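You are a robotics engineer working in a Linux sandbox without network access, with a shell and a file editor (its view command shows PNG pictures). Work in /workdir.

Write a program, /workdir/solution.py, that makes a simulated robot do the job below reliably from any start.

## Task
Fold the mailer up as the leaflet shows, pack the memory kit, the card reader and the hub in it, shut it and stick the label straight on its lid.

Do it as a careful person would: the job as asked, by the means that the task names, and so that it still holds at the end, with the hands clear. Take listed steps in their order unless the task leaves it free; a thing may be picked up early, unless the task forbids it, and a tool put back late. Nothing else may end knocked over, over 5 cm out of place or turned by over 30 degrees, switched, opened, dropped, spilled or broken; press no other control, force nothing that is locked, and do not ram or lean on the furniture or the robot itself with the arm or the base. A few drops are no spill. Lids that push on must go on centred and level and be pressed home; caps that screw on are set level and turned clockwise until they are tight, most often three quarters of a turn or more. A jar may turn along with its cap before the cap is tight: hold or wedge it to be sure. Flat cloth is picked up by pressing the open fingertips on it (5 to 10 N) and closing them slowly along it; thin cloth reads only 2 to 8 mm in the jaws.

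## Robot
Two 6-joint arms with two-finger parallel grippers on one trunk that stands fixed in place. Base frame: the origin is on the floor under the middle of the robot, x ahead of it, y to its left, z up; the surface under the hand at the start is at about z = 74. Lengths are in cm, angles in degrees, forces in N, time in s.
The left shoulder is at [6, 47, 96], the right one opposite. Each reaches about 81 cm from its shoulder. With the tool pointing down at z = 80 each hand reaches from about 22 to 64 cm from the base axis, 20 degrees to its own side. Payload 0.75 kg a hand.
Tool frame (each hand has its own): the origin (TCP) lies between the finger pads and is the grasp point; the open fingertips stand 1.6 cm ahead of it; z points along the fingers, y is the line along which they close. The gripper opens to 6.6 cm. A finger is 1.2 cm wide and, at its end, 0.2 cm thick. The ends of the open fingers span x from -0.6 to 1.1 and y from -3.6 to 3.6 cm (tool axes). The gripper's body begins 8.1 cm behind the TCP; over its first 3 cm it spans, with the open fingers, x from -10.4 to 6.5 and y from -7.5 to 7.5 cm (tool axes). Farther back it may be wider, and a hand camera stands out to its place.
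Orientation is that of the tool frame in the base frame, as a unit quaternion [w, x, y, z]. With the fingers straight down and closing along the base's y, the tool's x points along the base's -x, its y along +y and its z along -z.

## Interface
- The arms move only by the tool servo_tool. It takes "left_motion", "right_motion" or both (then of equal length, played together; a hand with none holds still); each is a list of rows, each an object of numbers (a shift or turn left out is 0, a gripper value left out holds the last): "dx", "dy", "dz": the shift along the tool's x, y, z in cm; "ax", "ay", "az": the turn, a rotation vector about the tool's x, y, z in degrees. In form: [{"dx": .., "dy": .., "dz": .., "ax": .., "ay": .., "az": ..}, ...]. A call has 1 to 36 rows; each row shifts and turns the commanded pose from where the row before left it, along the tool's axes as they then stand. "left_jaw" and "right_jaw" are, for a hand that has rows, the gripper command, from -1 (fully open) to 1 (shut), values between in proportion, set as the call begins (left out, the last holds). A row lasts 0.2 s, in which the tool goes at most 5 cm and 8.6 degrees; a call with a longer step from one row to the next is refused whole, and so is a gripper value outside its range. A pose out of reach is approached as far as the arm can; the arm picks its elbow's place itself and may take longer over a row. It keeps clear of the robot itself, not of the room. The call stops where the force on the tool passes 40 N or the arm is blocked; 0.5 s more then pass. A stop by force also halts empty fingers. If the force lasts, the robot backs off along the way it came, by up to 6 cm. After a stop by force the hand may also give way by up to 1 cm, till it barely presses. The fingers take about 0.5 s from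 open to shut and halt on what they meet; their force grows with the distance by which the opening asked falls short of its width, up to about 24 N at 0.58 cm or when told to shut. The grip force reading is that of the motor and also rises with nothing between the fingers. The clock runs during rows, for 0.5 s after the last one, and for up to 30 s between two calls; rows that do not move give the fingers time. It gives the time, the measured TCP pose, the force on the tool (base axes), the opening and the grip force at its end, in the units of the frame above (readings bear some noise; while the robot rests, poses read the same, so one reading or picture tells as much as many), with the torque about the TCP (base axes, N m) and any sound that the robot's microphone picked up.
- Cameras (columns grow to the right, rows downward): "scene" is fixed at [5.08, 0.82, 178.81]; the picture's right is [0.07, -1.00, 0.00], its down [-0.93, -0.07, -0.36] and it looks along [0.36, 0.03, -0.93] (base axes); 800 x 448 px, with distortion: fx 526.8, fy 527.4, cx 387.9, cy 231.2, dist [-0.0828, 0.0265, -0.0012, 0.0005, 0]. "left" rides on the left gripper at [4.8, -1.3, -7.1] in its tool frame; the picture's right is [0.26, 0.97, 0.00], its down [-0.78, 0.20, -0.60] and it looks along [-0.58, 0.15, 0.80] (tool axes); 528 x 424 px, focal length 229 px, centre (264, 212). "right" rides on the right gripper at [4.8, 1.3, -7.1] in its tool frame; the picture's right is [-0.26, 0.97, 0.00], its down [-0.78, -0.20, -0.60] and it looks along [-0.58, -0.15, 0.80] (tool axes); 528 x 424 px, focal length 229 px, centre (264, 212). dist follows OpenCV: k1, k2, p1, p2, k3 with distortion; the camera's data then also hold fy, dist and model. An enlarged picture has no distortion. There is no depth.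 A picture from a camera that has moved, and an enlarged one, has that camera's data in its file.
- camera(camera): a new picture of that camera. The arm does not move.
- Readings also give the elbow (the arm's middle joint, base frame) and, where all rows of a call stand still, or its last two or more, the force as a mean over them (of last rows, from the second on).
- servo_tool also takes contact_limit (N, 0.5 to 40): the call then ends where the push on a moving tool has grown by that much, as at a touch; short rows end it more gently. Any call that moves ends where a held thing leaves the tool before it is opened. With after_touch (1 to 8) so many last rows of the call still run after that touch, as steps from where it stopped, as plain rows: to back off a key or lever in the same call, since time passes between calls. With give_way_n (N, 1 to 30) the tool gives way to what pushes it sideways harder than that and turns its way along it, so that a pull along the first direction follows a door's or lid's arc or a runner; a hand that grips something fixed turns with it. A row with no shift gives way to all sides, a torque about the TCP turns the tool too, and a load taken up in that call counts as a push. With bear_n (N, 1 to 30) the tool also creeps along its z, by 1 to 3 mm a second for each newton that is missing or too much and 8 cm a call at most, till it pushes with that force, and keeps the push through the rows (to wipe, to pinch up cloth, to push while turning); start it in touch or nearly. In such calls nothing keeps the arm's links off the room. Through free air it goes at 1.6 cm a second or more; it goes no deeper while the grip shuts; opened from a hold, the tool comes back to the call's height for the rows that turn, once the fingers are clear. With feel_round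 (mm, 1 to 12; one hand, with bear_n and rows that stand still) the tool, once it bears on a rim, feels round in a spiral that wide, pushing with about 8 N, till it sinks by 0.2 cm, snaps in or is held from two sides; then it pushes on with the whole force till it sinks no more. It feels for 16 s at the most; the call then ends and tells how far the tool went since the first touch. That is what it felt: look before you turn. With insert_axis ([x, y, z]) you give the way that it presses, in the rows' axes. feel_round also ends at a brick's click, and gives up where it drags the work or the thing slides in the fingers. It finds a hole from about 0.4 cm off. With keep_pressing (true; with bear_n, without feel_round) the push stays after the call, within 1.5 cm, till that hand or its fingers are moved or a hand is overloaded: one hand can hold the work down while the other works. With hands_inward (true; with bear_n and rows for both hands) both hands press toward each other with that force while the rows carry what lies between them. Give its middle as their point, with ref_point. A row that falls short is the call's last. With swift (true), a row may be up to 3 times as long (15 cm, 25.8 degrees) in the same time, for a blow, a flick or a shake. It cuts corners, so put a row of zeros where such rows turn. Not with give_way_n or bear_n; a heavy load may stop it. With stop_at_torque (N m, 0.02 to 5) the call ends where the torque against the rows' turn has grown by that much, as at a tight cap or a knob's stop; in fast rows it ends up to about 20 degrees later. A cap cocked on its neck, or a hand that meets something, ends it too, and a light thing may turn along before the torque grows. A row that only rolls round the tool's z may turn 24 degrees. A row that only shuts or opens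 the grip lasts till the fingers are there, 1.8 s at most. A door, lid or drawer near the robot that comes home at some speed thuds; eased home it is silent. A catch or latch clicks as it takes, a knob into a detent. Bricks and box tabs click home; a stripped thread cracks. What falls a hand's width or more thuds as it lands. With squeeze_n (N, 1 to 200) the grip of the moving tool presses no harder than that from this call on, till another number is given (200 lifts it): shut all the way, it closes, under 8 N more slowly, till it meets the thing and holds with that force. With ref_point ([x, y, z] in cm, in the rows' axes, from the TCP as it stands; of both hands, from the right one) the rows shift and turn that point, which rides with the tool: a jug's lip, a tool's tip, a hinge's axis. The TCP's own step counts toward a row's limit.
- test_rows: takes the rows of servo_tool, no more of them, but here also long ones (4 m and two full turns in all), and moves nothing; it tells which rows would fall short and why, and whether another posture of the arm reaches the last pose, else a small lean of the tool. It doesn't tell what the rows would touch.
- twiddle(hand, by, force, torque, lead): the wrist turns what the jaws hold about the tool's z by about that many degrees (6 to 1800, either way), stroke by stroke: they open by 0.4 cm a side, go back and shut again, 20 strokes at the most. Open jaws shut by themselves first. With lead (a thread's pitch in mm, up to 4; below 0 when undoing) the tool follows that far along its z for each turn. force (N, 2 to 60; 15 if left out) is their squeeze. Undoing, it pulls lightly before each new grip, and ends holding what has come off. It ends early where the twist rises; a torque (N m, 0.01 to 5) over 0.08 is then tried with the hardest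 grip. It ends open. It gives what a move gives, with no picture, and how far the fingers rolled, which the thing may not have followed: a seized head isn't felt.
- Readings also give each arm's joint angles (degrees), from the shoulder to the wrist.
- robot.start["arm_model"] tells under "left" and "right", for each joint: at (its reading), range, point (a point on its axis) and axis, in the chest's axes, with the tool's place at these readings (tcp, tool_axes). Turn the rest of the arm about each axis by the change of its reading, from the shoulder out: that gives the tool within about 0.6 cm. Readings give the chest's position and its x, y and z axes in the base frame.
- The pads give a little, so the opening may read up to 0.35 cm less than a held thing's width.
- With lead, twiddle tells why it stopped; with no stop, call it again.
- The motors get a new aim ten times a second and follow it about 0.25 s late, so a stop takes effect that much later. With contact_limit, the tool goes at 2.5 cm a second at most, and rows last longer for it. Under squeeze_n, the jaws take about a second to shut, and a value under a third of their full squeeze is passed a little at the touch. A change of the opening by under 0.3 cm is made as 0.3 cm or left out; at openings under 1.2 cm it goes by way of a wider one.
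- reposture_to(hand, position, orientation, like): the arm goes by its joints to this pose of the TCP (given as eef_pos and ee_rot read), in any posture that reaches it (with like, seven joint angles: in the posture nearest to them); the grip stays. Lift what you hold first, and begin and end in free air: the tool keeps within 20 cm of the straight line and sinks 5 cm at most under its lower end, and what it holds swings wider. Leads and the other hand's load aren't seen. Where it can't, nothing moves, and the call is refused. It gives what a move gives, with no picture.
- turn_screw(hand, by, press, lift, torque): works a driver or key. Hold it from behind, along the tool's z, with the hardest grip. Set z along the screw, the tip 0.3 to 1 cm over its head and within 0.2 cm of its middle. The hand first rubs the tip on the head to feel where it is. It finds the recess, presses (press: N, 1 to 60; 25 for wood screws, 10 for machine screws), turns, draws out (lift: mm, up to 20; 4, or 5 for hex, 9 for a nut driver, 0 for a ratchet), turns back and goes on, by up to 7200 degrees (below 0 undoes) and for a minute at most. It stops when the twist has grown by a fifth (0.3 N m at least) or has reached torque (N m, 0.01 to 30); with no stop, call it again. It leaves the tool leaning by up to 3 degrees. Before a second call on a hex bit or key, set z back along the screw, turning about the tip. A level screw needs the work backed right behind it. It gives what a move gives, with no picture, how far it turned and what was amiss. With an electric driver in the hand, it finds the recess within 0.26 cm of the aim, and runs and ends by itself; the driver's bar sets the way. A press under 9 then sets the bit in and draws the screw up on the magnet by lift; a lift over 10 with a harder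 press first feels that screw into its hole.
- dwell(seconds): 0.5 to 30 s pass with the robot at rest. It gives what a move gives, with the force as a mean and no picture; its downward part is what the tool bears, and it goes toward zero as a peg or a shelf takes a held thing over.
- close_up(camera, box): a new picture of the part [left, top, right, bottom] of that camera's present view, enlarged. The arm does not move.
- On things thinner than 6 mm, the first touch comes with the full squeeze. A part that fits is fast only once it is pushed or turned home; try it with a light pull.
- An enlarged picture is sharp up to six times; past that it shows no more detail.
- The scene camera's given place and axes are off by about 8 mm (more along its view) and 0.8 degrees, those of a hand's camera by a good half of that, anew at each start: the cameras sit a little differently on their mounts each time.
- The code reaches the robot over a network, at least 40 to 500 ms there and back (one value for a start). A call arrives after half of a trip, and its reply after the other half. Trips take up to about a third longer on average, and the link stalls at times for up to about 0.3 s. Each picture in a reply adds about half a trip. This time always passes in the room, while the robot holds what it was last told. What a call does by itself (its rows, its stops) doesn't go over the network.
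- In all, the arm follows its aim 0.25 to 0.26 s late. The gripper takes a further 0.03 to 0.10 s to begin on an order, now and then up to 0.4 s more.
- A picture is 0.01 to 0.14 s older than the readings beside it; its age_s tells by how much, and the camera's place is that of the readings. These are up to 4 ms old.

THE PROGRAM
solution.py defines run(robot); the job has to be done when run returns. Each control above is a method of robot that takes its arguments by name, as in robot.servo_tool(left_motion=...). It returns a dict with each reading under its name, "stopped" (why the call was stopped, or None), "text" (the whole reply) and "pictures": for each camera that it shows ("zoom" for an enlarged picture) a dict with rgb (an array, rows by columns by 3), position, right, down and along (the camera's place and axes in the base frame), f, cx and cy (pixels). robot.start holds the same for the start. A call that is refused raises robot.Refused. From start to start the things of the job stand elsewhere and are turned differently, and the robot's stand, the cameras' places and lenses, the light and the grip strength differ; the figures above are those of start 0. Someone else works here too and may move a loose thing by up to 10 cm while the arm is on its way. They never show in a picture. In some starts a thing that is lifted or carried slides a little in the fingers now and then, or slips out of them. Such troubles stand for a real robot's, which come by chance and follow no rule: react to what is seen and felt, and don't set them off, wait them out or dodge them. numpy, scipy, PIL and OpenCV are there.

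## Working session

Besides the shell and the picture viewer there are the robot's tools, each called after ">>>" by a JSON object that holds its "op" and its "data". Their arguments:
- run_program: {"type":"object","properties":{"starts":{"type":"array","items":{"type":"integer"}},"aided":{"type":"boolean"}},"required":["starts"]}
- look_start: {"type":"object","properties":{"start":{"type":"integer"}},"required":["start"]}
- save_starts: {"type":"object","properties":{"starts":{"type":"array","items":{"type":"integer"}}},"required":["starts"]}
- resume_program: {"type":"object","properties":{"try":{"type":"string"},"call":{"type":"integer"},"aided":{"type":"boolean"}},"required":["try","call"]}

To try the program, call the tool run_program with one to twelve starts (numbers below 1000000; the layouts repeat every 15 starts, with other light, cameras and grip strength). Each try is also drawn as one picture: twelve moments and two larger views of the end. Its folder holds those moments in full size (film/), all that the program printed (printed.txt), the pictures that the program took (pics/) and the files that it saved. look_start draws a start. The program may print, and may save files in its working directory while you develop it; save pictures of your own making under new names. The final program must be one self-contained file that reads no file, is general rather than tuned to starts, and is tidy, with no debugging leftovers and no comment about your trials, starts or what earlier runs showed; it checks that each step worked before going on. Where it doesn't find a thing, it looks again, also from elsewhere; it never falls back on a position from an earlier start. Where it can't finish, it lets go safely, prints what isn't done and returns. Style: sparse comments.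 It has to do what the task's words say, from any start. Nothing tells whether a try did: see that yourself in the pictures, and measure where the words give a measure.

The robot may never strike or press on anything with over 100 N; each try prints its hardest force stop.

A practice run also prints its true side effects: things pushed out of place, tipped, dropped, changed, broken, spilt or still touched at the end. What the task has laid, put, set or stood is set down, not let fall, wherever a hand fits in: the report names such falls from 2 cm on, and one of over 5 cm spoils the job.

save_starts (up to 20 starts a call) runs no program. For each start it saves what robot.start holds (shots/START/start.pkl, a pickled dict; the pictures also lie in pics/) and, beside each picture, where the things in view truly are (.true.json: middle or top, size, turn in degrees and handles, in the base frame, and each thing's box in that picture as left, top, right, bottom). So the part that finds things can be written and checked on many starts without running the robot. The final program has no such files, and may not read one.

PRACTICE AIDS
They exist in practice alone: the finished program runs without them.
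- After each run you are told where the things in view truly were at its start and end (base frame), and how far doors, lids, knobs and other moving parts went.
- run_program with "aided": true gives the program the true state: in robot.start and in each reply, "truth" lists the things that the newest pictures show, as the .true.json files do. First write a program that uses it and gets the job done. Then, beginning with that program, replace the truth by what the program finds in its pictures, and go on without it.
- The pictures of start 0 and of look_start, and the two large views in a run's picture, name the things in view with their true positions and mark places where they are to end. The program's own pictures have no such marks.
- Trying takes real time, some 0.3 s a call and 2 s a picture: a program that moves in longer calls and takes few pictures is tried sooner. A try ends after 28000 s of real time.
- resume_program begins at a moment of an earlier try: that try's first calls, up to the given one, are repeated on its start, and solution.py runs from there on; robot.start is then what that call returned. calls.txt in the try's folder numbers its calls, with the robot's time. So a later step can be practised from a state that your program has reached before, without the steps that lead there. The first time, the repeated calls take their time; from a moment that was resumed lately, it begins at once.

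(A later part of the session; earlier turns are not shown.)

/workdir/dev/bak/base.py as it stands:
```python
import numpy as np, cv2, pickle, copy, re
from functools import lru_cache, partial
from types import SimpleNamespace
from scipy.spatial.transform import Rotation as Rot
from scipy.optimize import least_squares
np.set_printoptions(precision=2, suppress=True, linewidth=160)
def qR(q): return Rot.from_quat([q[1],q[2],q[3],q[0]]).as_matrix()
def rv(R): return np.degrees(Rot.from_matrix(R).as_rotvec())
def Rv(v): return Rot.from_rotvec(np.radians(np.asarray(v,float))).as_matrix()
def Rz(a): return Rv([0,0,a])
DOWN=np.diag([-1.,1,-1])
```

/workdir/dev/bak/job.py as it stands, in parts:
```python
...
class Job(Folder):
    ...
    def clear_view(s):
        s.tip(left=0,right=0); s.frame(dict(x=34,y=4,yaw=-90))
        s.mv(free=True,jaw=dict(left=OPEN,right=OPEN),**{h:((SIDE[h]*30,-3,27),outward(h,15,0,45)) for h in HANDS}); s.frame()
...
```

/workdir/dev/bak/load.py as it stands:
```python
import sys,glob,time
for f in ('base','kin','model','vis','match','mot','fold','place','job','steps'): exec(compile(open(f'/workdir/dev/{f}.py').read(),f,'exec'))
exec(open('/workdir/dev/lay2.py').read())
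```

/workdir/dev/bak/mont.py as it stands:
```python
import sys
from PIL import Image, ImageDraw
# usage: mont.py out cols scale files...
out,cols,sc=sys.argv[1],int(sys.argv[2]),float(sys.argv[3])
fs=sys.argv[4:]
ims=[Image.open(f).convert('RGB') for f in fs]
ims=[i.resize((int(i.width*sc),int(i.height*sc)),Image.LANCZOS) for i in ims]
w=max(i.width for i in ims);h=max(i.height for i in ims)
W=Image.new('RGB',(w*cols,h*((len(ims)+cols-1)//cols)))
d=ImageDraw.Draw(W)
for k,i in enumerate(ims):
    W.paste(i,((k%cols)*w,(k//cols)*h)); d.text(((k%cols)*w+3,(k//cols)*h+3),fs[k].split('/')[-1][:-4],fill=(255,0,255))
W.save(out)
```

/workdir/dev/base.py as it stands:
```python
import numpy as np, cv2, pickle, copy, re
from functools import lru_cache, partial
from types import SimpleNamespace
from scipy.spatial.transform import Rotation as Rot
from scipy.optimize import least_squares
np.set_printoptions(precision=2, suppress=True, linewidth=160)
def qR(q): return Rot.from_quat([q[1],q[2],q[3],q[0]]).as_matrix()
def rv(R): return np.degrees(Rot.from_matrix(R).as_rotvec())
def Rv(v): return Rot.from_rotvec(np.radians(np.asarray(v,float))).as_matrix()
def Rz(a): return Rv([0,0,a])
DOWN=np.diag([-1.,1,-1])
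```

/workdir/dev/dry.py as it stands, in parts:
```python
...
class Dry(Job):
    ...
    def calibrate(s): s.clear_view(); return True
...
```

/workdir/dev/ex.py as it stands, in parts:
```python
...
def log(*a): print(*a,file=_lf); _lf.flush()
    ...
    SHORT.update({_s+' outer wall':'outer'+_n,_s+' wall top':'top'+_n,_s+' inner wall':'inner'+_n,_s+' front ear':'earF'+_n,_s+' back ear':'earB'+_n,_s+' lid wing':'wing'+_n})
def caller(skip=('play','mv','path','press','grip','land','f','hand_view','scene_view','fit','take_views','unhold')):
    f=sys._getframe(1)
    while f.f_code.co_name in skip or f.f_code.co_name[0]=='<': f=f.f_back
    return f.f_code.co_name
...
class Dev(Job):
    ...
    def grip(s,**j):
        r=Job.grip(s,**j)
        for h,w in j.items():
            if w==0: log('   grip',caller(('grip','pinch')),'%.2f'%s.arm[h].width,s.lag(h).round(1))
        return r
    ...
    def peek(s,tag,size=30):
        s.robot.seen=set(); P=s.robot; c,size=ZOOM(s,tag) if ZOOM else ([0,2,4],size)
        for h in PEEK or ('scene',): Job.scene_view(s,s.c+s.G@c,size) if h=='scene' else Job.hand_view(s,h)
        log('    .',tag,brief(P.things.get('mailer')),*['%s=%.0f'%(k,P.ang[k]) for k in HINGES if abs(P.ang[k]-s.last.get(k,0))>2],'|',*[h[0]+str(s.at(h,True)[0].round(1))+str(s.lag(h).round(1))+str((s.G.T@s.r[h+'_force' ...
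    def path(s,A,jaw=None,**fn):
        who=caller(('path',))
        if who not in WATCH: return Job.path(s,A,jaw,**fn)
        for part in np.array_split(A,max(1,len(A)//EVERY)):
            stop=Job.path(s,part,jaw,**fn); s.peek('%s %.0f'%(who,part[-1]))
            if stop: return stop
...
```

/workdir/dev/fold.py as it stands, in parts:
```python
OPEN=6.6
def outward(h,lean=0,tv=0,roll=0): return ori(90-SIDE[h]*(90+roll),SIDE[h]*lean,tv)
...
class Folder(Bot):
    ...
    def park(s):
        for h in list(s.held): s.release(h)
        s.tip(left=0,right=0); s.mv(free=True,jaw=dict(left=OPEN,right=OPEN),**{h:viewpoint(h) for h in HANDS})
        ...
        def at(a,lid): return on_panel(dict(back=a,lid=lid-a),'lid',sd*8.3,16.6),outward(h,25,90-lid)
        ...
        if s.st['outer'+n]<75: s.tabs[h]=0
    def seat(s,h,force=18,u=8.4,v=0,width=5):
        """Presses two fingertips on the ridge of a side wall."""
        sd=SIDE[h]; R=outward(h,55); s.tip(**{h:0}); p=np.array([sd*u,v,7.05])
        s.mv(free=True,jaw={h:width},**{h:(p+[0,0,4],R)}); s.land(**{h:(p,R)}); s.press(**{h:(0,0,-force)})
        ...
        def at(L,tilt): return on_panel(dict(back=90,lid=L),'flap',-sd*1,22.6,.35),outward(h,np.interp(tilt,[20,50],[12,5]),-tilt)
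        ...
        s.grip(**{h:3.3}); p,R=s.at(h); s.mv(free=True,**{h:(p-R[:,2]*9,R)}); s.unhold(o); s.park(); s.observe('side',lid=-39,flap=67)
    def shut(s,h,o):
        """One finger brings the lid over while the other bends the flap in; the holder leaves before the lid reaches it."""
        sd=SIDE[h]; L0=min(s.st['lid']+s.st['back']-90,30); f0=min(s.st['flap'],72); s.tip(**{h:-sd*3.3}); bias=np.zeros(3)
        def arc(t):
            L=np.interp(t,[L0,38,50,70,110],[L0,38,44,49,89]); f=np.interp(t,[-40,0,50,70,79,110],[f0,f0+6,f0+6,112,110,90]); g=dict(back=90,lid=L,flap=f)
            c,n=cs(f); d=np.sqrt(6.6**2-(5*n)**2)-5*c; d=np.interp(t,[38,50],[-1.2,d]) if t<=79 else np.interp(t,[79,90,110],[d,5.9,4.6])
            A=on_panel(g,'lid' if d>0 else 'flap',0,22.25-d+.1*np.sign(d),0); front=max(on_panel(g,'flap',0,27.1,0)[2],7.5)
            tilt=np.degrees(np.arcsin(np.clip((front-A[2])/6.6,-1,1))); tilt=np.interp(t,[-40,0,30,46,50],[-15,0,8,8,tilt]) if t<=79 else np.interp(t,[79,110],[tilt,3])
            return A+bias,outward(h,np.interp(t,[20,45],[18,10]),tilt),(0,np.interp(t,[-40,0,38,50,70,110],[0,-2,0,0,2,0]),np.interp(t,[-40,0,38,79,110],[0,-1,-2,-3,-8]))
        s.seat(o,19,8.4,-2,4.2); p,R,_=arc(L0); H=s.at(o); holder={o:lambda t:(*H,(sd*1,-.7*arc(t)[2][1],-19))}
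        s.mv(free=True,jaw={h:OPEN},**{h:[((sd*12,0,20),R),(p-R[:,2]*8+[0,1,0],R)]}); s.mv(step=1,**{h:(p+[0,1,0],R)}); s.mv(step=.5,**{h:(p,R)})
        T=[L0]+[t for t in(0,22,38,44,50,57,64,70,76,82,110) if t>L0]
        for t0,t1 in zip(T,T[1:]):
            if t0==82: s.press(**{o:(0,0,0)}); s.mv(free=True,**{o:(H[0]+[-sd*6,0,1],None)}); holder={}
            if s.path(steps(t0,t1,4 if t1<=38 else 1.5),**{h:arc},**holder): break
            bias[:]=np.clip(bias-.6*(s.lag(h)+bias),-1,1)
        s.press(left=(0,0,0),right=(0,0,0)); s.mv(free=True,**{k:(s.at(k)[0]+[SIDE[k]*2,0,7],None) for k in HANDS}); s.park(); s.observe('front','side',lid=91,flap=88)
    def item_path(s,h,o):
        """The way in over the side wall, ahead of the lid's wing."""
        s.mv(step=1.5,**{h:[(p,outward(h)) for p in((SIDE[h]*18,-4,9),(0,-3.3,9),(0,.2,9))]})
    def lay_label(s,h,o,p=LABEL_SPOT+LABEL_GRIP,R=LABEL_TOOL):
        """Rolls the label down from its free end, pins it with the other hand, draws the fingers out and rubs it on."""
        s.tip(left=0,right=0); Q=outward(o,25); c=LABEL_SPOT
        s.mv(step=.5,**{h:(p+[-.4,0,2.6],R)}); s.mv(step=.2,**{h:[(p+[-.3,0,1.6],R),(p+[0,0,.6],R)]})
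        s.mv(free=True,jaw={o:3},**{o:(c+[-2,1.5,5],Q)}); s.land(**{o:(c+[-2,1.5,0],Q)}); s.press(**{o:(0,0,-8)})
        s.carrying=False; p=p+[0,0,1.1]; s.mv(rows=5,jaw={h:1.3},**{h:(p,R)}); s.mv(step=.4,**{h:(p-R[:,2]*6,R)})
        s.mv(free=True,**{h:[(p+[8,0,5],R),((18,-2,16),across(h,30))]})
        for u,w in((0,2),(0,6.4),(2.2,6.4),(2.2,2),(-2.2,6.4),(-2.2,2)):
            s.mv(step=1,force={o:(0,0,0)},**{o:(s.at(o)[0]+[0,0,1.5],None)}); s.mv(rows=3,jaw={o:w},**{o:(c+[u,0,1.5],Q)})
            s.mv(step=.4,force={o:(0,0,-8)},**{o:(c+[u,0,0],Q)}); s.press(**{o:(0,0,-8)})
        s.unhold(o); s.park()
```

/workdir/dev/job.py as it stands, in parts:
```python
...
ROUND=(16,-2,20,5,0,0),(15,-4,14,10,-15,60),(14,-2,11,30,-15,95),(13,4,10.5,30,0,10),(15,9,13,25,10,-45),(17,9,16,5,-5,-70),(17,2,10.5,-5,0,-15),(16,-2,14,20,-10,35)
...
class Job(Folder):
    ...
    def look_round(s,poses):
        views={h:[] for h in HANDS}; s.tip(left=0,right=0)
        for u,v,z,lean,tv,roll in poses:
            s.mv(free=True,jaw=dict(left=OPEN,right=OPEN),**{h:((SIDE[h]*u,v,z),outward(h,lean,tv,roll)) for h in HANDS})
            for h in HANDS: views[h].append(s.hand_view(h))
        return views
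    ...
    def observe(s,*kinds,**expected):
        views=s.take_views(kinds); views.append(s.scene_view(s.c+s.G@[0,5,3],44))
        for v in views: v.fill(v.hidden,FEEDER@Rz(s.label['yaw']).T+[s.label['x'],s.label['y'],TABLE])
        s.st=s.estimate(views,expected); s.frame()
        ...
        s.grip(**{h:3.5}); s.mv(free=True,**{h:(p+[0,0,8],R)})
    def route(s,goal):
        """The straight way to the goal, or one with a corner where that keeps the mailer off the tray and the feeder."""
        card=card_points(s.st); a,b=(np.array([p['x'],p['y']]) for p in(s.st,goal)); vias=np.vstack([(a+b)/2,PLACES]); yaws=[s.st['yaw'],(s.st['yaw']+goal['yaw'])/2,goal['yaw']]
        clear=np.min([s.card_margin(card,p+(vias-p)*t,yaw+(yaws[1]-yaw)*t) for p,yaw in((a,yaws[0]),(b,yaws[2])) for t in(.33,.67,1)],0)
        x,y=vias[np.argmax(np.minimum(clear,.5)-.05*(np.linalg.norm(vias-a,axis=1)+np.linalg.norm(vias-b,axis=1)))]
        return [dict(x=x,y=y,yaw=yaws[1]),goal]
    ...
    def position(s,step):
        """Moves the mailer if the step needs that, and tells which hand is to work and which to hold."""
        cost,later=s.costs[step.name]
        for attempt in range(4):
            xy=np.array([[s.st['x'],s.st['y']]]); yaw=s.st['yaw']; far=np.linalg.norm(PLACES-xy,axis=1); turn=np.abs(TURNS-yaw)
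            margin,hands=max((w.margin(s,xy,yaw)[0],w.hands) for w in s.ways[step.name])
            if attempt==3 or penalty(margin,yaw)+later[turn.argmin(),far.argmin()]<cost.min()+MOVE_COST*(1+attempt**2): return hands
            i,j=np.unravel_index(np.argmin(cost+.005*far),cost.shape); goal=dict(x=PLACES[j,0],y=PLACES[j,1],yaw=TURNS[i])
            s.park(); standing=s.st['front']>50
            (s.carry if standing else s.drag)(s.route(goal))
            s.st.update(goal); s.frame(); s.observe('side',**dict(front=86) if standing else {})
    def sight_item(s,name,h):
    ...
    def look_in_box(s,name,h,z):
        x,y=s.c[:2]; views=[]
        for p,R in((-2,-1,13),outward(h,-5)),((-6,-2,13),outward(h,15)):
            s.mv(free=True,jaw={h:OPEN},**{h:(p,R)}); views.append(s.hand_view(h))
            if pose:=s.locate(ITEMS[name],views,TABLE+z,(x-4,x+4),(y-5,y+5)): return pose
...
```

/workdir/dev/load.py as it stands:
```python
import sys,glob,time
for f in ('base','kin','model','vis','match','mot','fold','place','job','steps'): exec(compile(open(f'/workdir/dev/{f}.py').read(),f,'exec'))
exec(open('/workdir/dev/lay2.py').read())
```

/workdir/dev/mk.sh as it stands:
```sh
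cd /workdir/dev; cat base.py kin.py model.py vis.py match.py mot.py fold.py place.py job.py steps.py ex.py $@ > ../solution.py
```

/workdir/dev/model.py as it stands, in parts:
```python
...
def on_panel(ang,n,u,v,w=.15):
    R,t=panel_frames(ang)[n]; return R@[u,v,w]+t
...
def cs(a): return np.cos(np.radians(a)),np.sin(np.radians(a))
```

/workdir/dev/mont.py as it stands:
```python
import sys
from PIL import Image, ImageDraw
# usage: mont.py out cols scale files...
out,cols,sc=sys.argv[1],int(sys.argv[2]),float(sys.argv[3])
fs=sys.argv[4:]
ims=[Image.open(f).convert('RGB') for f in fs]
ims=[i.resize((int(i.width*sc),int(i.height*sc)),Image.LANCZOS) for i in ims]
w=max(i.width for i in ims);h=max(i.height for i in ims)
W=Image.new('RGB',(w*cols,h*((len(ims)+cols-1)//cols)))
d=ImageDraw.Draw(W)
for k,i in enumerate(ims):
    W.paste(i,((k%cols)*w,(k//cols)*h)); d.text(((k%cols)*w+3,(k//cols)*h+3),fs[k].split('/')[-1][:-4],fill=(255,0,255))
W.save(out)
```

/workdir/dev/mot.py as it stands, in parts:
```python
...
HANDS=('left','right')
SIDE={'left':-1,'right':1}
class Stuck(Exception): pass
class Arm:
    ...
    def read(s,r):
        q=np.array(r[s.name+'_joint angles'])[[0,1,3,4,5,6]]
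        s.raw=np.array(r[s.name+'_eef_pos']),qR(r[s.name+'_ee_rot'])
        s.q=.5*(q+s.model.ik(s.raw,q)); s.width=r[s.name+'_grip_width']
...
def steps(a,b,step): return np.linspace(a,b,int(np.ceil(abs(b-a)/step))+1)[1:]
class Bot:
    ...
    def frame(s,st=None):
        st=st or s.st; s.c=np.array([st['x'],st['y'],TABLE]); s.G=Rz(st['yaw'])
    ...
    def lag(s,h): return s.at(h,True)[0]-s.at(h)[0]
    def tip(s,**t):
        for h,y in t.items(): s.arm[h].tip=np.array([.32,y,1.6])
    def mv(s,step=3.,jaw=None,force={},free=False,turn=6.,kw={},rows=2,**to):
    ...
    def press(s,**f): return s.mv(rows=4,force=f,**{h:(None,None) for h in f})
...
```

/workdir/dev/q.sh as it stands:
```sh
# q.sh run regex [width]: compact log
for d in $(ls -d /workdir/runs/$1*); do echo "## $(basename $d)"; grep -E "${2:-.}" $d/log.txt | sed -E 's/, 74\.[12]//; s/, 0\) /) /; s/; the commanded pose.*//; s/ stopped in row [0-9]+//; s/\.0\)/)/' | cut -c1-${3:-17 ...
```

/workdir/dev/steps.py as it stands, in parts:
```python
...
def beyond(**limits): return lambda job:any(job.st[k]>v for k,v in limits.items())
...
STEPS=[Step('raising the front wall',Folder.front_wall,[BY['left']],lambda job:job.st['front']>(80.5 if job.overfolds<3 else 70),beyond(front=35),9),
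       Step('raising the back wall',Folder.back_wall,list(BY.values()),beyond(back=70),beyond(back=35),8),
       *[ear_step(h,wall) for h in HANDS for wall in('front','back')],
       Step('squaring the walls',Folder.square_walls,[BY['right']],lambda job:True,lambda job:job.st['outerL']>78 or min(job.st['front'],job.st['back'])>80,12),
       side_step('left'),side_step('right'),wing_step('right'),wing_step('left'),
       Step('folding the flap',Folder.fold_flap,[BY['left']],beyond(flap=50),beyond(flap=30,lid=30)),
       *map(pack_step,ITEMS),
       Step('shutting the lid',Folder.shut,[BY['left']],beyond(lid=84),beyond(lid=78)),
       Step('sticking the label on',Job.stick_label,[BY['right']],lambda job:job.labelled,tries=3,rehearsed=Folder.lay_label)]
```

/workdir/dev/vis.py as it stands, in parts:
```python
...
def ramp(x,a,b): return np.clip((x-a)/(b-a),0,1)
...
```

View /tmp/a.png

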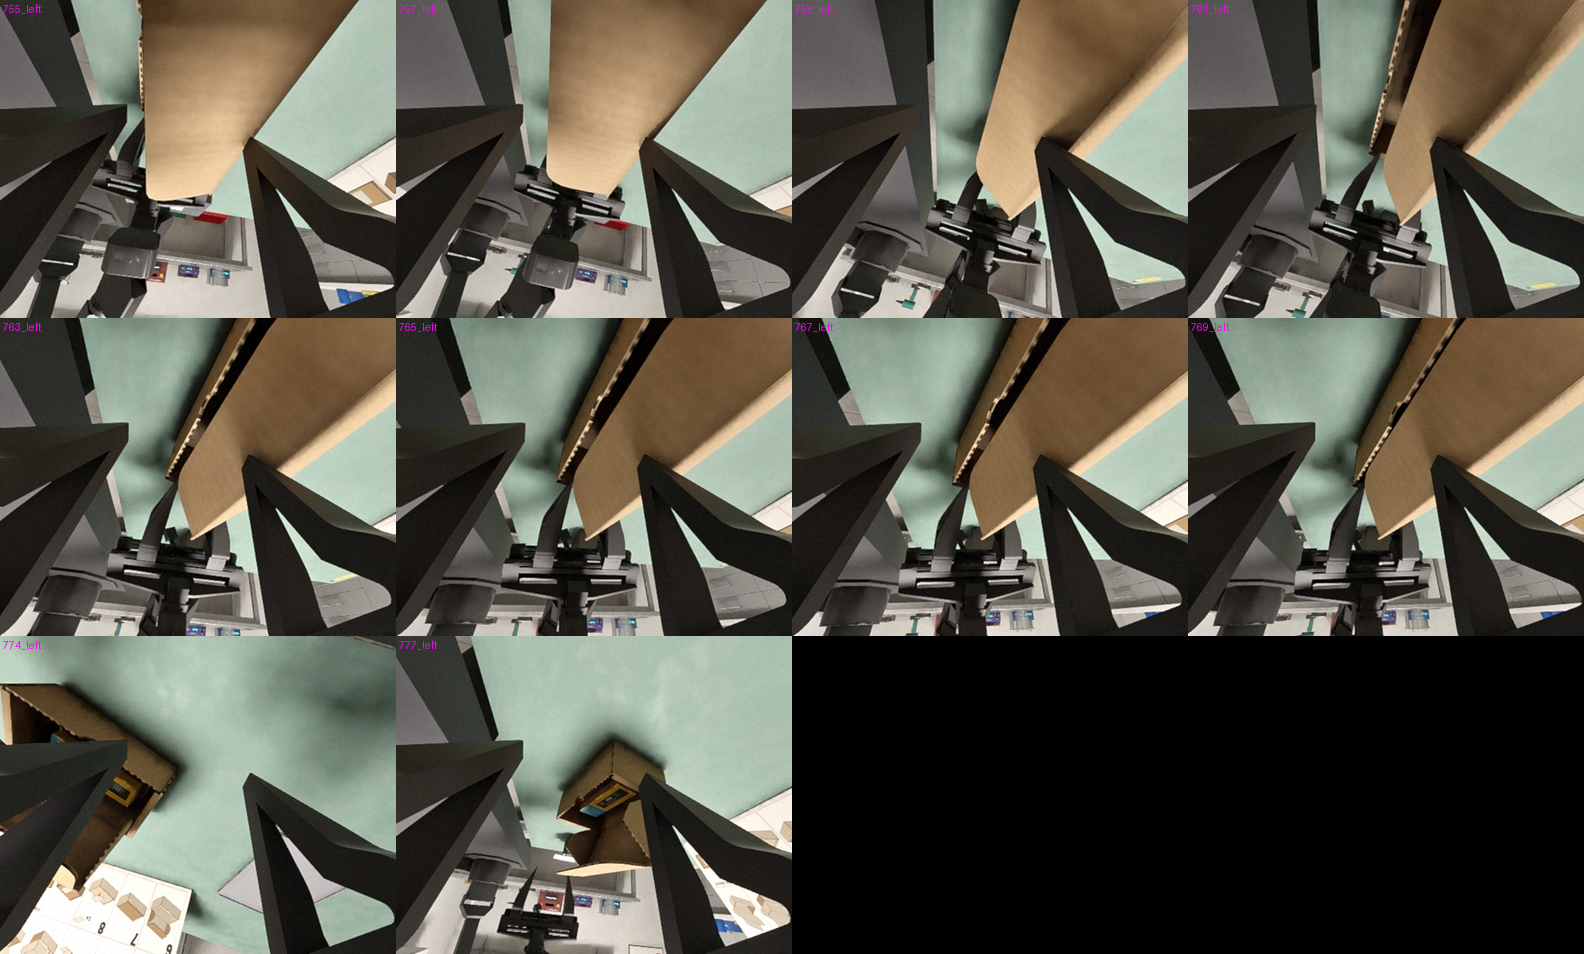

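```bash
cd /workdir/dev; grep -h '!!' ../runs/081_start51/log.txt ../runs/081_start56/log.txt | cut -c1-150; python - <<'E'
f=open('fold.py').read()
f=f.replace('''    def seat(s,h,force=18,u=8.4,v=0,width=5):
        """Presses two fingertips on the ridge of a side wall."""
        sd=SIDE[h]; R=outward(h,55);''','''    def seat(s,h,force=18,u=8.4,v=0,width=5,skew=0):
        """Presses two fingertips on the ridge of a side wall."""
        sd=SIDE[h]; R=Rz(-sd*skew)@outward(h,55);''')
a=f.index("    def shut(s,h,o):"); b=f.index("    def item_path(")
f=f[:a]+'''    def shut(s,h,o):
        L0=s.st['lid']+s.st['back']-90; s.seat(o,19,8.75,-2,4.2,8)
        (s.bring_lid if L0<10 else s.tuck_lid)(h,o,min(L0,44))
    def step_aside(s,o):
        s.press(**{o:(0,0,0)}); s.mv(free=True,**{o:(s.at(o)[0]+[SIDE[o]*6,0,1],None)})
    def bring_lid(s,h,o,L0):
        """Pushes the lid over from behind, far enough that it stays leaning over the box."""
        sd=SIDE[h]; s.tip(**{h:0}); H=s.at(o)
        def arc(L,load=1):
            c,n=cs(max(L,22)); p=on_panel(dict(back=90,lid=L),'lid',0,22.25,0)+[0,2.6*n+.2*c,-2.6*c]
            return p,outward(h,np.interp(L,[20,45],[18,10])),load*ramp(L,L0,L0+30)*np.array([0,np.interp(L,[20,44],[-2,0]),np.interp(L,[20,44],[-1,-3])])
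        p,R,_=arc(L0-8); s.mv(free=True,jaw={h:0},**{h:[((sd*12,0,22),R),(p+[sd*3,.5,9],R)]}); s.mv(step=1.5,**{h:[(p+[0,.5,5],R),(p,R)]})
        s.path(steps(L0-8,42,4),**{h:arc,o:lambda L:(*H,(sd*1,-.7*arc(L)[2][1],-19))}); s.step_aside(o)
        s.path(steps(42,77,3),**{h:arc}); s.path(steps(77,15,6),**{h:lambda L:arc(L,0)})
        s.mv(free=True,**{k:(s.at(k)[0]+[SIDE[k]*2,1,7],None) for k in HANDS}); s.mv(free=True,**{h:(s.at(h)[0]+[sd*12,-2,0],None)}); s.park(); s.observe('side','end',lid=32)
    def tuck_lid(s,h,o,L0):
        """One finger leads the lid down while the other bends the flap in; the holder leaves before the lid reaches it."""
        sd=SIDE[h]; f0=np.clip(s.st['flap'],60,72)+4; s.tip(**{h:-sd*3.3}); bias=np.zeros(3); H=s.at(o)
        def arc(t):
            L=np.interp(t,[0,44,50,70,110],[0,44,44,49,89]); f=np.interp(t,[50,70,79,110],[f0,112,110,90]); g=dict(back=90,lid=L,flap=f)
            c,n=cs(f); d=np.sqrt(6.6**2-(5*n)**2)-5*c; d=d if t<=79 else np.interp(t,[79,90,110],[d,5.9,4.6])
            A=on_panel(g,'lid',0,22.35-d,0); front=max(on_panel(g,'flap',0,27.1,0)[2],7.5)
            tilt=np.degrees(np.arcsin(np.clip((front-A[2])/6.6,-1,1))); tilt=np.interp(t,[79,110],[tilt,3])
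            return A+bias,outward(h,10,tilt),(0,np.interp(t,[50,70,110],[0,2,0]),np.interp(t,[L0,50,79,110],[0,-2,-3,-8]))
        p,R,_=arc(L0); holder={o:lambda t:(*H,(sd*1,-.7*arc(t)[2][1],-19))}
        s.mv(free=True,jaw={h:OPEN},**{h:[((sd*12,0,21),R),(p-R[:,2]*7+[0,.6,0],R)]}); s.mv(step=1,**{h:(p+[0,.6,.6],R)}); s.mv(step=.4,**{h:(p,R)})
        T=[L0,50,57,64,70,76,82,110]
        for t0,t1 in zip(T,T[1:]):
            if t0==82: s.step_aside(o); holder={}
            if s.path(steps(t0,t1,1.5),**{h:arc},**holder) or np.linalg.norm(s.lag(h)+bias)>1.8: break
            bias[:]=np.clip(bias-.6*(s.lag(h)+bias),-1,1)
        s.press(left=(0,0,0),right=(0,0,0)); s.mv(free=True,**{k:(s.at(k)[0]+[SIDE[k]*2,0,9],None) for k in HANDS}); s.park(); s.observe('front','side',lid=91,flap=88)
'''+f[b:]
open('fold.py','w').write(f)
j=open('job.py').read()
j=j.replace('''    def route(s,goal):''','''    def shove(s,route):
        """Slides the box between both hands."""
        def ends(u,z=2.6): return {h:((sd*u,0,z),outward(h,45)) for h,sd in SIDE.items()}
        s.tip(left=0,right=0); s.mv(free=True,jaw=dict(left=5.5,right=5.5),**ends(15,9)); s.mv(free=True,step=2,**ends(11.5)); s.mv(step=.4,**ends(9.8))
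        for goal in[s.st]+route: s.frame(goal); s.mv(step=.8,force={h:(-sd*7,0,0) for h,sd in SIDE.items()},**ends(9.7))
        s.press(left=(0,0,0),right=(0,0,0)); s.mv(step=1,**ends(11.5)); s.mv(free=True,**ends(15,9))
    def route(s,goal):''')
j=j.replace("(s.carry if standing else s.drag)(s.route(goal))","(s.shove if s.st['flap']>30 else s.carry if standing else s.drag)(s.route(goal))").replace("**dict(front=86) if standing else {})","**dict(front=86) if standing and s.st['outerL']<78 else {})")
open('job.py','w').write(j)
s=open('steps.py').read()
s=s.replace("beyond(lid=84),beyond(lid=78))","beyond(lid=78),beyond(lid=72),8)")
open('steps.py','w').write(s)
E
cat dry.py
```

```text
  !! 354 roll_side stopped in row 4 (left hand): the held thing left the tool; the commanded pose is now the measured one
  !! 367 roll_side heard: click, click
  !! 467 roll_side heard: click, click
  !! 550 fold_flap stopped in row 2 (left hand): the held thing left the tool; the commanded pose is now the measured one
  !! 552 fold_flap stopped in row 2 (left hand): the held thing left the tool; the commanded pose is now the measured one
  !! 553 fold_flap stopped in row 2 (left hand): the held thing left the tool; the commanded pose is now the measured one
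  !! 340 roll_side stopped in row 6 (left hand): the held thing left the tool; the commanded pose is now the measured one
  !! 351 roll_side heard: click, click
  !! 434 roll_side heard: click, click
  !! 518 fold_flap stopped in row 2 (left hand): the held thing left the tool; the commanded pose is now the measured one
# dry run of the whole job: perfect tracking through the real IK; reports reach and clearances
exec(open('/workdir/dev/load.py').read())
from scipy.spatial import cKDTree
ST=pickle.load(open('/workdir/shots/3/start.pkl','rb'))
pose=lambda t:dict(x=t['centre'][0],y=t['centre'][1],z=t['centre'][2]-t.get('size',[0,0,0])[2]/2,yaw=t['yaw'])
GRID={n:[(u,v) for u in np.arange(-23,23,.7) for v in np.arange(-12,29,.7) if cv2.pointPolygonTest(np.float32(PANELS[n][3]),(u,v),False)>=0] for n in PANELS}
class Dry(Job):
    clicks=property(lambda s:2,lambda s,n:None)
    def play(s,paths,forces,jaw=None,free=False,**kw):
        f=sys._getframe()
        while f.f_code.co_filename=='mot' or f.f_code.co_name in('play','feel'): f=f.f_back
        o=s.out.setdefault('%s:%d'%(f.f_code.co_name,f.f_lineno),{}); s.rows+=len(next(iter(paths.values())))+3.5
        def note(k,v): o[k]=min(o.get(k,99),v)
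        for h,w in (jaw or {}).items(): s.arm[h].width=w
        for i in range(len(next(iter(paths.values())))):
            for h,v in paths.items():
                a=s.arm[h]; p,R=v[i]; q0=a.aim; t=(s.c+s.G@(p-R@a.tip),s.G@R); a.step(t,forces[h][i]); a.q=a.aim.copy()
                e=np.linalg.norm(a.pose()[0]-t[0])
                if e>.1: note('short'+h[0],-e)
                m=np.minimum(a.aim-a.chain.range[:,0],a.chain.range[:,1]-a.aim); note(f'lim{h[0]}{m.argmin()}',m.min()-3)
                if np.abs(a.aim-q0).max()>25: note('jump'+h[0],-np.abs(a.aim-q0).max())
            if i%2: continue
            W={}
            for h,a in s.arm.items():
                p,R=a.pose(); W[h]=hand_parts(h,a.width)[::2]@R.T+p-[0,0,TABLE]
                if h in paths:
                    note('plat'+h[0],box_distance(W[h],PLATFORM))
                    if s.tray and 'label' not in f.f_code.co_name: note('feed'+h[0],box_distance(W[h],s.obstacles()[1])+.5)
            T=panel_frames(s.st); C=np.vstack([np.array([(u,v,.15) for u,v in GRID[n]])@T[n][0].T+T[n][1] for n in GRID])@Rz(s.st['yaw']).T+[s.st['x'],s.st['y'],0]
            for h in paths:
                p,R=s.arm[h].pose(); Q=hand_parts(h,s.arm[h].width); note('card'+h[0],cKDTree(C).query(Q[Q[:,2]<-5]@R.T+p-[0,0,TABLE])[0].min())
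            note('hands',cKDTree(W['left']).query(W['right'])[0].min())
    def hand_view(s,*a,**k): return SimpleNamespace(fill=lambda *a:0,hidden=0)
    scene_view=hand_view
    def feel(s,h,p,R): s.land(**{h:(np.r_[p[:2],0],R)})
    def pinch(s,h): s.grip(**{h:0}); return True
    def bear_down(s,h,arc,angle,goal): s.path([goal],**{h:arc}); return goal
    def estimate(s,views,expected): return {**s.st,**expected}
    def locate(s,slab,*a): return pose(s.L['label']) if slab is LABEL else pose(s.L[[n for n in ITEMS if ITEMS[n] is slab][0]])
    def holds(s,name,h): return True
    def calibrate(s): s.clear_view(); return True
    def route(s,goal): s.moves+=' (%d,%d,%d)'%tuple(goal.values()); return super().route(goal)
Slab.fit=lambda s,views,st,*a:(pose(j.L['order tray']) if s is TRAY else st,dict(hits=99,share=1))
for k in map(int,sys.argv[1:]):
    j=Dry(SimpleNamespace(start=ST)); j.L=LAY[k]; j.out={}; j.rows=0; j.moves=''; m=pose(LAY[k]['mailer']); m.pop('z'); j.st.update(m); j.work()
    print(k,'%ds'%(j.rows*.2),j.moves,'\n   ','; '.join(k+' '+' '.join('%s %.1f'%(n,v) for n,v in o.items() if v<1.2) for k,o in j.out.items() if min(o.values())<1.2))
```

```bash
cd /workdir/dev; python - <<'E'
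d=open('dry.py').read()
d=d.replace("    def calibrate(s): s.clear_view(); return True\n","    def calibrate(s): s.frame(dict(x=36,y=4,yaw=-90)); s.look_round([(16,0,25,5,0,0)]); s.frame(dict(x=35,y=s.st['y']*.6,yaw=-90)); s.look_round(ROUND); s.frame(); return True\n    def look_in_box(s,name,h,z): Job.look_in_box(s,name,h,z); return dict(s.st)\n").replace("SimpleNamespace(fill=lambda *a:0,hidden=0)","SimpleNamespace(fill=lambda *a:0,hidden=0,sd=0)")
open('dry.py','w').write(d)
E
time python dry.py 0 3 7 2>&1 | cut -c1-900
```

```text
0 1060s  (40,5,-90) (33,-11,-86) (37,-1,-90) (37,11,-90) 
    hold:28 cardl 0.5; hold:29 cardl 0.4; prise_lid:73 cardl 0.4; prise_lid:74 cardl 0.4; raise_lid:83 cardl 0.4; haul_back:95 cardl 0.4; fold_ear:108 cardl 0.6; fold_ear:109 cardl 0.9; tuck_ears:123 cardr 1.1; fold_wing:202 hands 0.7; fold_wing:203 hands 1.0; set_down:161 cardl 0.8; set_down:163 cardl 0.8; set_down:164 cardl 0.8; bring_lid:225 cardl 1.1; bring_lid:226 cardl 0.2; tuck_lid:243 cardl 0.2; tuck_lid:245 cardl 0.3
3 1073s  (40,6,-90) (33,10,-94) (37,2,-90) (37,10,-90) (35,7,-90) 
    hold:28 cardr 0.4; hold:29 cardr 0.5; prise_lid:73 cardr 0.5; prise_lid:74 cardr 0.5; raise_lid:83 cardr 0.5; haul_back:95 cardr 0.5; fold_ear:108 cardl 0.6; fold_ear:109 cardl 0.9; tuck_ears:123 cardr 1.1; seat:193 jumpr -25.7; fold_wing:202 hands 0.7; fold_wing:203 hands 1.0; set_down:161 cardl 0.8; set_down:163 cardl 0.8; set_down:164 cardl 0.8; bring_lid:225 cardl 1.1; bring_lid:226 cardl 0.2; tuck_lid:243 cardl 0.2; tuck_lid:245 cardl 0.3
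7 1102s  (39,7,-94) (33,11,-94) (34,4,-98) (35,11,-86) (31,11,-94) (35,7,-90) 
    hold:28 cardr 0.4; hold:29 cardr 0.5; prise_lid:73 cardr 0.5; prise_lid:74 cardr 0.5; raise_lid:83 cardr 0.5; haul_back:95 cardr 0.5; fold_ear:108 cardl 0.6; fold_ear:109 cardl 0.9; tuck_ears:123 cardr 1.1; seat:193 jumpr -25.7; fold_wing:202 hands 0.7; fold_wing:203 hands 1.0; set_down:161 cardl 0.8; set_down:163 cardl 0.8; set_down:164 cardl 0.8; bring_lid:225 cardl 1.1; bring_lid:226 cardl 0.2; tuck_lid:243 cardl 0.2; tuck_lid:245 cardl 0.3
real	1m1.111s
user	0m58.688s
sys	0m1.924s
```

```bash
cd /workdir/dev; cat > cfg.py <<'E'
ORACLE=False; RESUME=['081_start47','081_start48','081_start52']; MORE=3; UNTIL=16; WATCH=('bring_lid','tuck_lid'); EVERY=6; PEEK=('left',)
E
sh mk.sh cfg.py
```

```text
(no output)
```

>>> {"op": "resume_program", "data": {"try": "081_start48", "call": 686, "aided": true}}

```text
start 48: the program ran to its end; ended at 1304 s after 153 calls; force stops 0; side effects: none; picture: runs/090_start48/film.png
truly, at the start (base frame, cm): mailer middle [35.4, 11.3, 74.1], turned -87.0 degrees; memory kit middle [45.4, 42.0, 75.2], turned 82.0 degrees; mailer inside top [35.8, 11.3, 74.3], turned -87.0 degrees; card reader middle [52.9, 40.9, 75.2], turned 82.0 degrees; hub middle [60.5, 39.9, 75.2], turned 82.0 degrees; label middle [32.9, -32.3, 81.5], turned -95.0 degrees; mailer right front ear middle [27.4, -0.4, 74.1], turned to -0.0 degrees (shut 90.0, open 0.0); mailer right outer wall middle [35.9, -1.3, 74.1], turned to -0.0 degrees (shut 90.0, open 0.0); mailer right wall top middle [36.1, -4.8, 74.1], turned to 0.0 degrees (shut 90.0, open 0.0); mailer front wall middle [26.7, 10.9, 74.1], turned to 0.0 degrees (shut 90.0, open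 0.0); mailer right inner wall middle [36.2, -8.4, 74.1], turned to 0.0 degrees (shut 90.0, open 0.0); mailer right back ear middle [44.4, 0.3, 74.1], turned to 0.0 degrees (shut 90.0, open 0.0); mailer back wall middle [44.0, 11.7, 74.1], turned to -0.0 degrees (shut 90.0, open 0.0); mailer left inner wall middle [34.5, 31.0, 74.1], turned to 0.0 degrees (shut 90.0, open 0.0); mailer left wall top middle [34.6, 27.5, 74.1], turned to 0.0 degrees (shut 90.0, open 0.0); mailer left front ear middle [26.3, 22.3, 74.1], turned to -0.0 degrees (shut 90.0, open 0.0)
truly, at the end (base frame, cm): mailer middle [29.5, 14.0, 74.1], turned -89.0 degrees; hub middle [29.5, 16.3, 78.5], turned 83.0 degrees; label middle [32.9, -32.3, 81.5], turned -95.0 degrees; mailer right wall top middle [29.6, 4.9, 80.6], turned to 93.1 degrees (shut 90.0, open 0.0); mailer left wall top middle [29.4, 23.0, 80.7], turned to 82.0 degrees (shut 90.0, open 0.0); mailer right lid wing middle [29.2, 5.7, 80.6], turned to 89.2 degrees (shut 90.0, open 0.0); mailer left lid wing middle [29.0, 22.2, 80.6], turned to 88.6 degrees (shut 90.0, open 0.0); mailer right outer wall middle [29.6, 4.6, 77.4], turned to 89.6 degrees (shut 90.0, open 0.0); mailer left outer wall middle [29.4, 23.3, 77.4], turned to 89.6 degrees (shut 90.0, open 0.0); mailer left inner wall middle [29.4, 22.6, 77.5], turned to 97.3 degrees (shut 90.0, open 0.0); mailer lid middle [30.1, 14.0, 82.8], turned to 65.4 degrees (shut 90.0, open 0.0); mailer tuck flap middle [24.9, 13.9, 82.1], turned to 104.6 degrees (shut 90.0, open 0.0); mailer front wall middle [24.1, 13.9, 77.4], turned to 89.3 degrees (shut 90.0, open 0.0); mailer back wall middle [34.9, 14.0, 77.4], turned to 90.3 degrees (shut 90.0, open 0.0); order tray middle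 [52.9, 40.9, 74.4], turned 82.0 degrees; label feeder middle [37.1, -32.7, 77.7], turned -95.0 degrees
truly, parts that move: mailer right front ear turns from 90 (shut) to 0 (open) degrees: -0 at the start, -0 to 90 on the way, 89.5 at the end; mailer right outer wall turns from 90 (shut) to 0 (open) degrees: -0 at the start, -0 to 90.4 on the way, 89.6 at the end; mailer right wall top turns from 90 (shut) to 0 (open) degrees: 0 at the start, 0 to 94.9 on the way, 93.1 at the end; mailer front wall turns from 90 (shut) to 0 (open) degrees: 0 at the start, 0 to 89.5 on the way, 89.3 at the end; mailer right inner wall turns from 90 (shut) to 0 (open) degrees: 0 at the start, 0 to 86.5 on the way, 86.2 at the end; mailer right back ear turns from 90 (shut) to 0 (open) degrees: 0 at the start, 0 to 90 on the way, 89.5 at the end; mailer back wall turns from 90 (shut) to 0 (open) degrees: -0 at the start, -0 to 91.2 on the way, 90.3 at the end; mailer left inner wall turns from 90 (shut) to 0 (open) degrees: 0 at the start, 0 to 97.3 on the way, 97.3 at the end
```

```bash
cd /workdir/dev; sh q.sh 090_start48 . 200; cd ../runs/090_start48/pics; python /workdir/dev/mont.py /tmp/a.png 6 0.5 $(ls *left.png | tail -24)
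```

```text
## 090_start48
resume 081_start48 23 0.6
== 23 [15] shutting the lid call 686 t1095
   move x=34.7 y=9.6 yaw=-90.7 > x=37.0 y=11.0 yaw=-90.0
  position t1122 (32.4, 10.8, -91) d(0.1 0.2 0.7) topR=94(83) innerR=85(106) topL=82(90) innerL=97(86)
   seat right other width 6.60 lag [0.01 0.1  0.04]
    . bring_lid -17 (32.4, 10.8, -91) lid=-15 | l[ 0.   9.7 13.9][ 0.  -0.  -0.2][5 8 0] r[ 8.5 -2.3  7.2][-0.3 -0.3  0.2][ 3 -3 21]
    . bring_lid 15 (32.4, 10.8, -91) lid=16 | l[ 0.   3.8 13.9][ 0.  -0.3 -0.4][ 6  7 -1] r[ 8.5 -2.2  7.3][-0.3 -0.2  0.2][ 4 -3 20]
    . bring_lid 42 (32.4, 10.8, -91) lid=42 | l[-0.3  0.6 12.2][-0.3  0.2 -0.3][-2  1  2] r[ 8.5 -2.   7.2][-0.3 -0.   0.2][ 0  0 21]
    . bring_lid 60 (32.3, 10.8, -90) lid=59 | l[-0.3 -0.7 10.5][-0.3  0.4 -0.2][0 3 4] r[14.6 -2.2  8.1][-0.1 -0.2  0. ][-4  1 -6]
    . bring_lid 77 (32.3, 10.8, -90) lid=66 | l[-0.2 -1.1  9.6][-0.2  1.   1.1][-6  0 23] r[14.6 -2.1  8.1][-0.1 -0.1  0. ][-4  2 -6]
    . bring_lid 15 (32.1, 10.6, -90) lid=23 | l[ 0.   4.1 14.4][0.  0.1 0.1][-5 -6 -1] r[14.7 -2.1  8.1][-0.1 -0.1  0.1][-3  2 -5]
  bring_lid t1163 (32.1, 10.6, -90) d(0.1 0.2 0.2) lid=23 topR=94(83) innerR=86(106) topL=82(90)
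== 24 [15] shutting the lid call 731 t1163
   move x=34.6 y=10.9 yaw=-89.9 > x=37.0 y=11.0 yaw=-90.0
  position t1184 (32.1, 10.7, -90) d(0.1 0.2 0.1) topR=94(83) innerR=86(106) topL=82(90)
   seat right other width 6.58 lag [0.1  0.   0.15]
    . tuck_lid 33 (32.1, 10.7, -90) lid=35 flap=66 | l[-0.2  1.5 13. ][-0.2  0.1 -0.1][6 6 0] r[ 8.5 -2.4  7.3][-0.3 -0.4  0.2][ 2 -1 20]
    . tuck_lid 41 (32.1, 10.7, -90) lid=43 | l[-0.2  0.7 12.3][-0.2  0.2 -0.2][ 5  6 -1] r[ 8.5 -2.4  7.3][-0.3 -0.4  0.2][ 1 -2 20]
    . tuck_lid 50 (32.1, 10.7, -90) | l[-0.4  0.3 12. ][-0.4  0.1 -0.2][ 6  4 -1] r[ 8.5 -2.4  7.3][-0.3 -0.4  0.2][ 1  0 21]
    . tuck_lid 57 (32.1, 10.7, -90) flap=84 | l[-0.2  0.8 11.4][-0.4  0.1 -0.1][2 2 2] r[ 8.5 -2.4  7.2][-0.3 -0.4  0.2][ 0  1 20]
    . tuck_lid 64 (32.1, 10.7, -90) lid=49 flap=101 | l[-0.   1.8 10.3][-0.4  0.3 -0.1][-7 -6  2] r[ 8.4 -2.4  7.2][-0.3 -0.4  0.2][ 1  2 21]
    . tuck_lid 70 (32.1, 10.7, -90) flap=113 | l[0.  2.5 9.4][-0.3  0.2 -0. ][-6 -7  1] r[ 8.4 -2.4  7.2][-0.3 -0.4  0.2][ 3 -1 22]
    . tuck_lid 76 (32.1, 10.7, -90) lid=57 | l[-0.   2.3  9. ][-0.4  0.3 -0.1][5 3 0] r[ 8.4 -2.4  7.2][-0.3 -0.4  0.2][ 3 -1 21]
    . tuck_lid 82 (32.1, 10.7, -90) | l[-0.   2.   8.9][-0.4  0.7 -0. ][ 0  0 -2] r[ 8.4 -2.4  7.2][-0.3 -0.4  0.2][ 2 -2 22]
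    . tuck_lid 92 (31.9, 10.7, -90) lid=64 flap=106 | l[-0.1  1.4  8.6][-0.4  1.   0.2][-4 -1  4] r[14.9 -2.3  7.8][ 0.1 -0.3 -0.2][-5  2 -5]
    . tuck_lid 101 (31.7, 10.7, -90) | l[-0.   1.3  8.5][-0.4  1.6  0.8][-4  1 13] r[14.9 -2.3  7.8][ 0.1 -0.3 -0.2][-4  3 -5]
    . tuck_lid 110 (31.7, 10.7, -90) | l[-0.   1.3  8.4][-0.4  2.2  1.5][-2  9 24] r[14.9 -2.3  7.9][ 0.1 -0.3 -0.2][-5  2 -4]
  tuck_lid t1237 (30.4, 10.8, -90) d(0.2 0.2 0.2) lid=65 flap=106 topR=93(83) innerR=86(104) topL=82(90)
== 25 [15] shutting the lid call 787 t1237
   move x=33.3 y=12.5 yaw=-89.9 > x=36.0 y=14.0 yaw=-90.0
  position t1256 (30.4, 13.9, -89) d(0.1 0.1 0.0) topR=93(83) topL=82(90)
   seat right other width 6.58 lag [0.05 0.06 0.14]
    . tuck_lid 50 (30.4, 13.8, -89) | l[-0.2  0.2 11.4][-0.2 -0.3 -0.5][ 0 -2  3] r[ 8.5 -2.1  7.3][-0.3 -0.1  0.2][ 5 -1 22]
    . tuck_lid 57 (30.4, 13.9, -89) | l[-0.2  1.3 10.9][-0.4  0.1 -0.5][0 2 3] r[ 8.4 -2.   7.3][-0.3 -0.   0.2][ 6 -4 23]
    . tuck_lid 64 (30.4, 13.9, -89) | l[-0.   2.1 10.2][-0.3  0.3 -0.4][-5 -4  0] r[ 8.4 -2.   7.3][-0.3 -0.   0.2][ 5  0 23]
    . tuck_lid 70 (30.4, 13.9, -89) lid=66 | l[0.2 2.1 9.4][-0.1 -0.2 -0.3][-5 -8  3] r[ 8.4 -2.1  7.3][-0.3 -0.1  0.2][ 4 -1 23]
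    . tuck_lid 76 (30.4, 13.9, -89) flap=108 | l[0.1 2.1 9.2][-0.1 -0.2 -0.2][5 2 0] r[ 8.4 -2.2  7.3][-0.4 -0.2  0.2][ 2  0 24]
    . tuck_lid 82 (30.4, 13.9, -89) flap=104 | l[0.  1.8 9. ][-0.1  0.1 -0.1][-3 -4 -1] r[ 8.4 -2.2  7.2][-0.4 -0.2  0.2][ 3 -2 22]
    . tuck_lid 92 (30.5, 13.9, -89) | l[-0.1  1.7  8.7][-0.2  0.7  0.2][-6 -4 10] r[14.8 -2.1  7.7][ 0.1 -0.1 -0.3][-5  3 -4]
    . tuck_lid 101 (30.5, 13.9, -89) | l[-0.1  1.7  8.6][-0.2  1.4  0.8][-8 -2 17] r[14.8 -2.1  7.7][ 0.1 -0.1 -0.3][-5  3 -4]
    . tuck_lid 110 (30.5, 13.9, -89) | l[-0.1  1.6  8.6][-0.2  2.   1.5][-4  5 32] r[14.8 -2.1  7.7][ 0.1 -0.1 -0.4][-4  4 -4]
  tuck_lid t1303 (29.5, 14.0, -89) d(0.2 0.2 -0.2) lid=65 flap=105(98) topR=93(83) innerR=86(104) topL=82(90)
STUCK more
```

View /tmp/a.png

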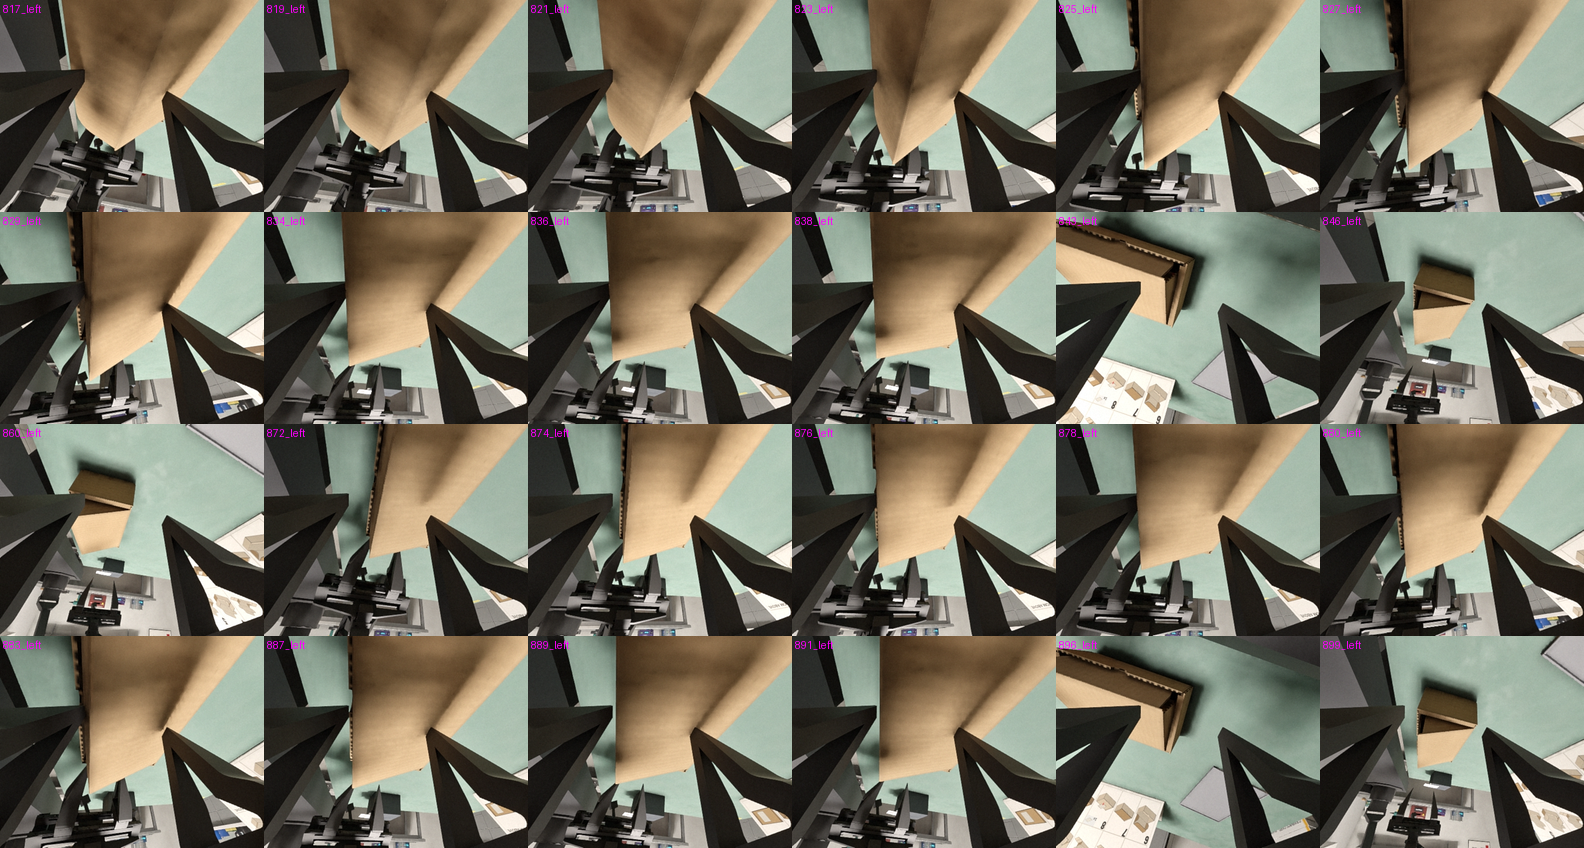

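```bash
cd /workdir/dev; cat >> ex.py <<'E'
def _mv(s,*a,**k):
    r=Job.mv(s,*a,**k); who=caller(('mv','_mv','press','grip','land'))
    if 'mv:'+who in WATCH: s.peek(who)
    return r
Dev.mv=_mv
E
sed -i "s/skip=('play','mv',/skip=('play','mv','_mv',/; s/caller(('grip','pinch'))/caller(('grip','pinch'))/" ex.py
cat > cfg.py <<'E'
ORACLE=False; RESUME=['081_start47','081_start48','081_start52']; WATCH=('mv:shove',); PEEK=('scene',)
ZOOM=lambda s,t:([0,0,5],24)
def _stop(s,*a): log(JOB.robot.things['hub']['centre']); raise Stuck('x')
STEPS[15].move=_stop
E
sh mk.sh cfg.py
```

```text
(no output)
```

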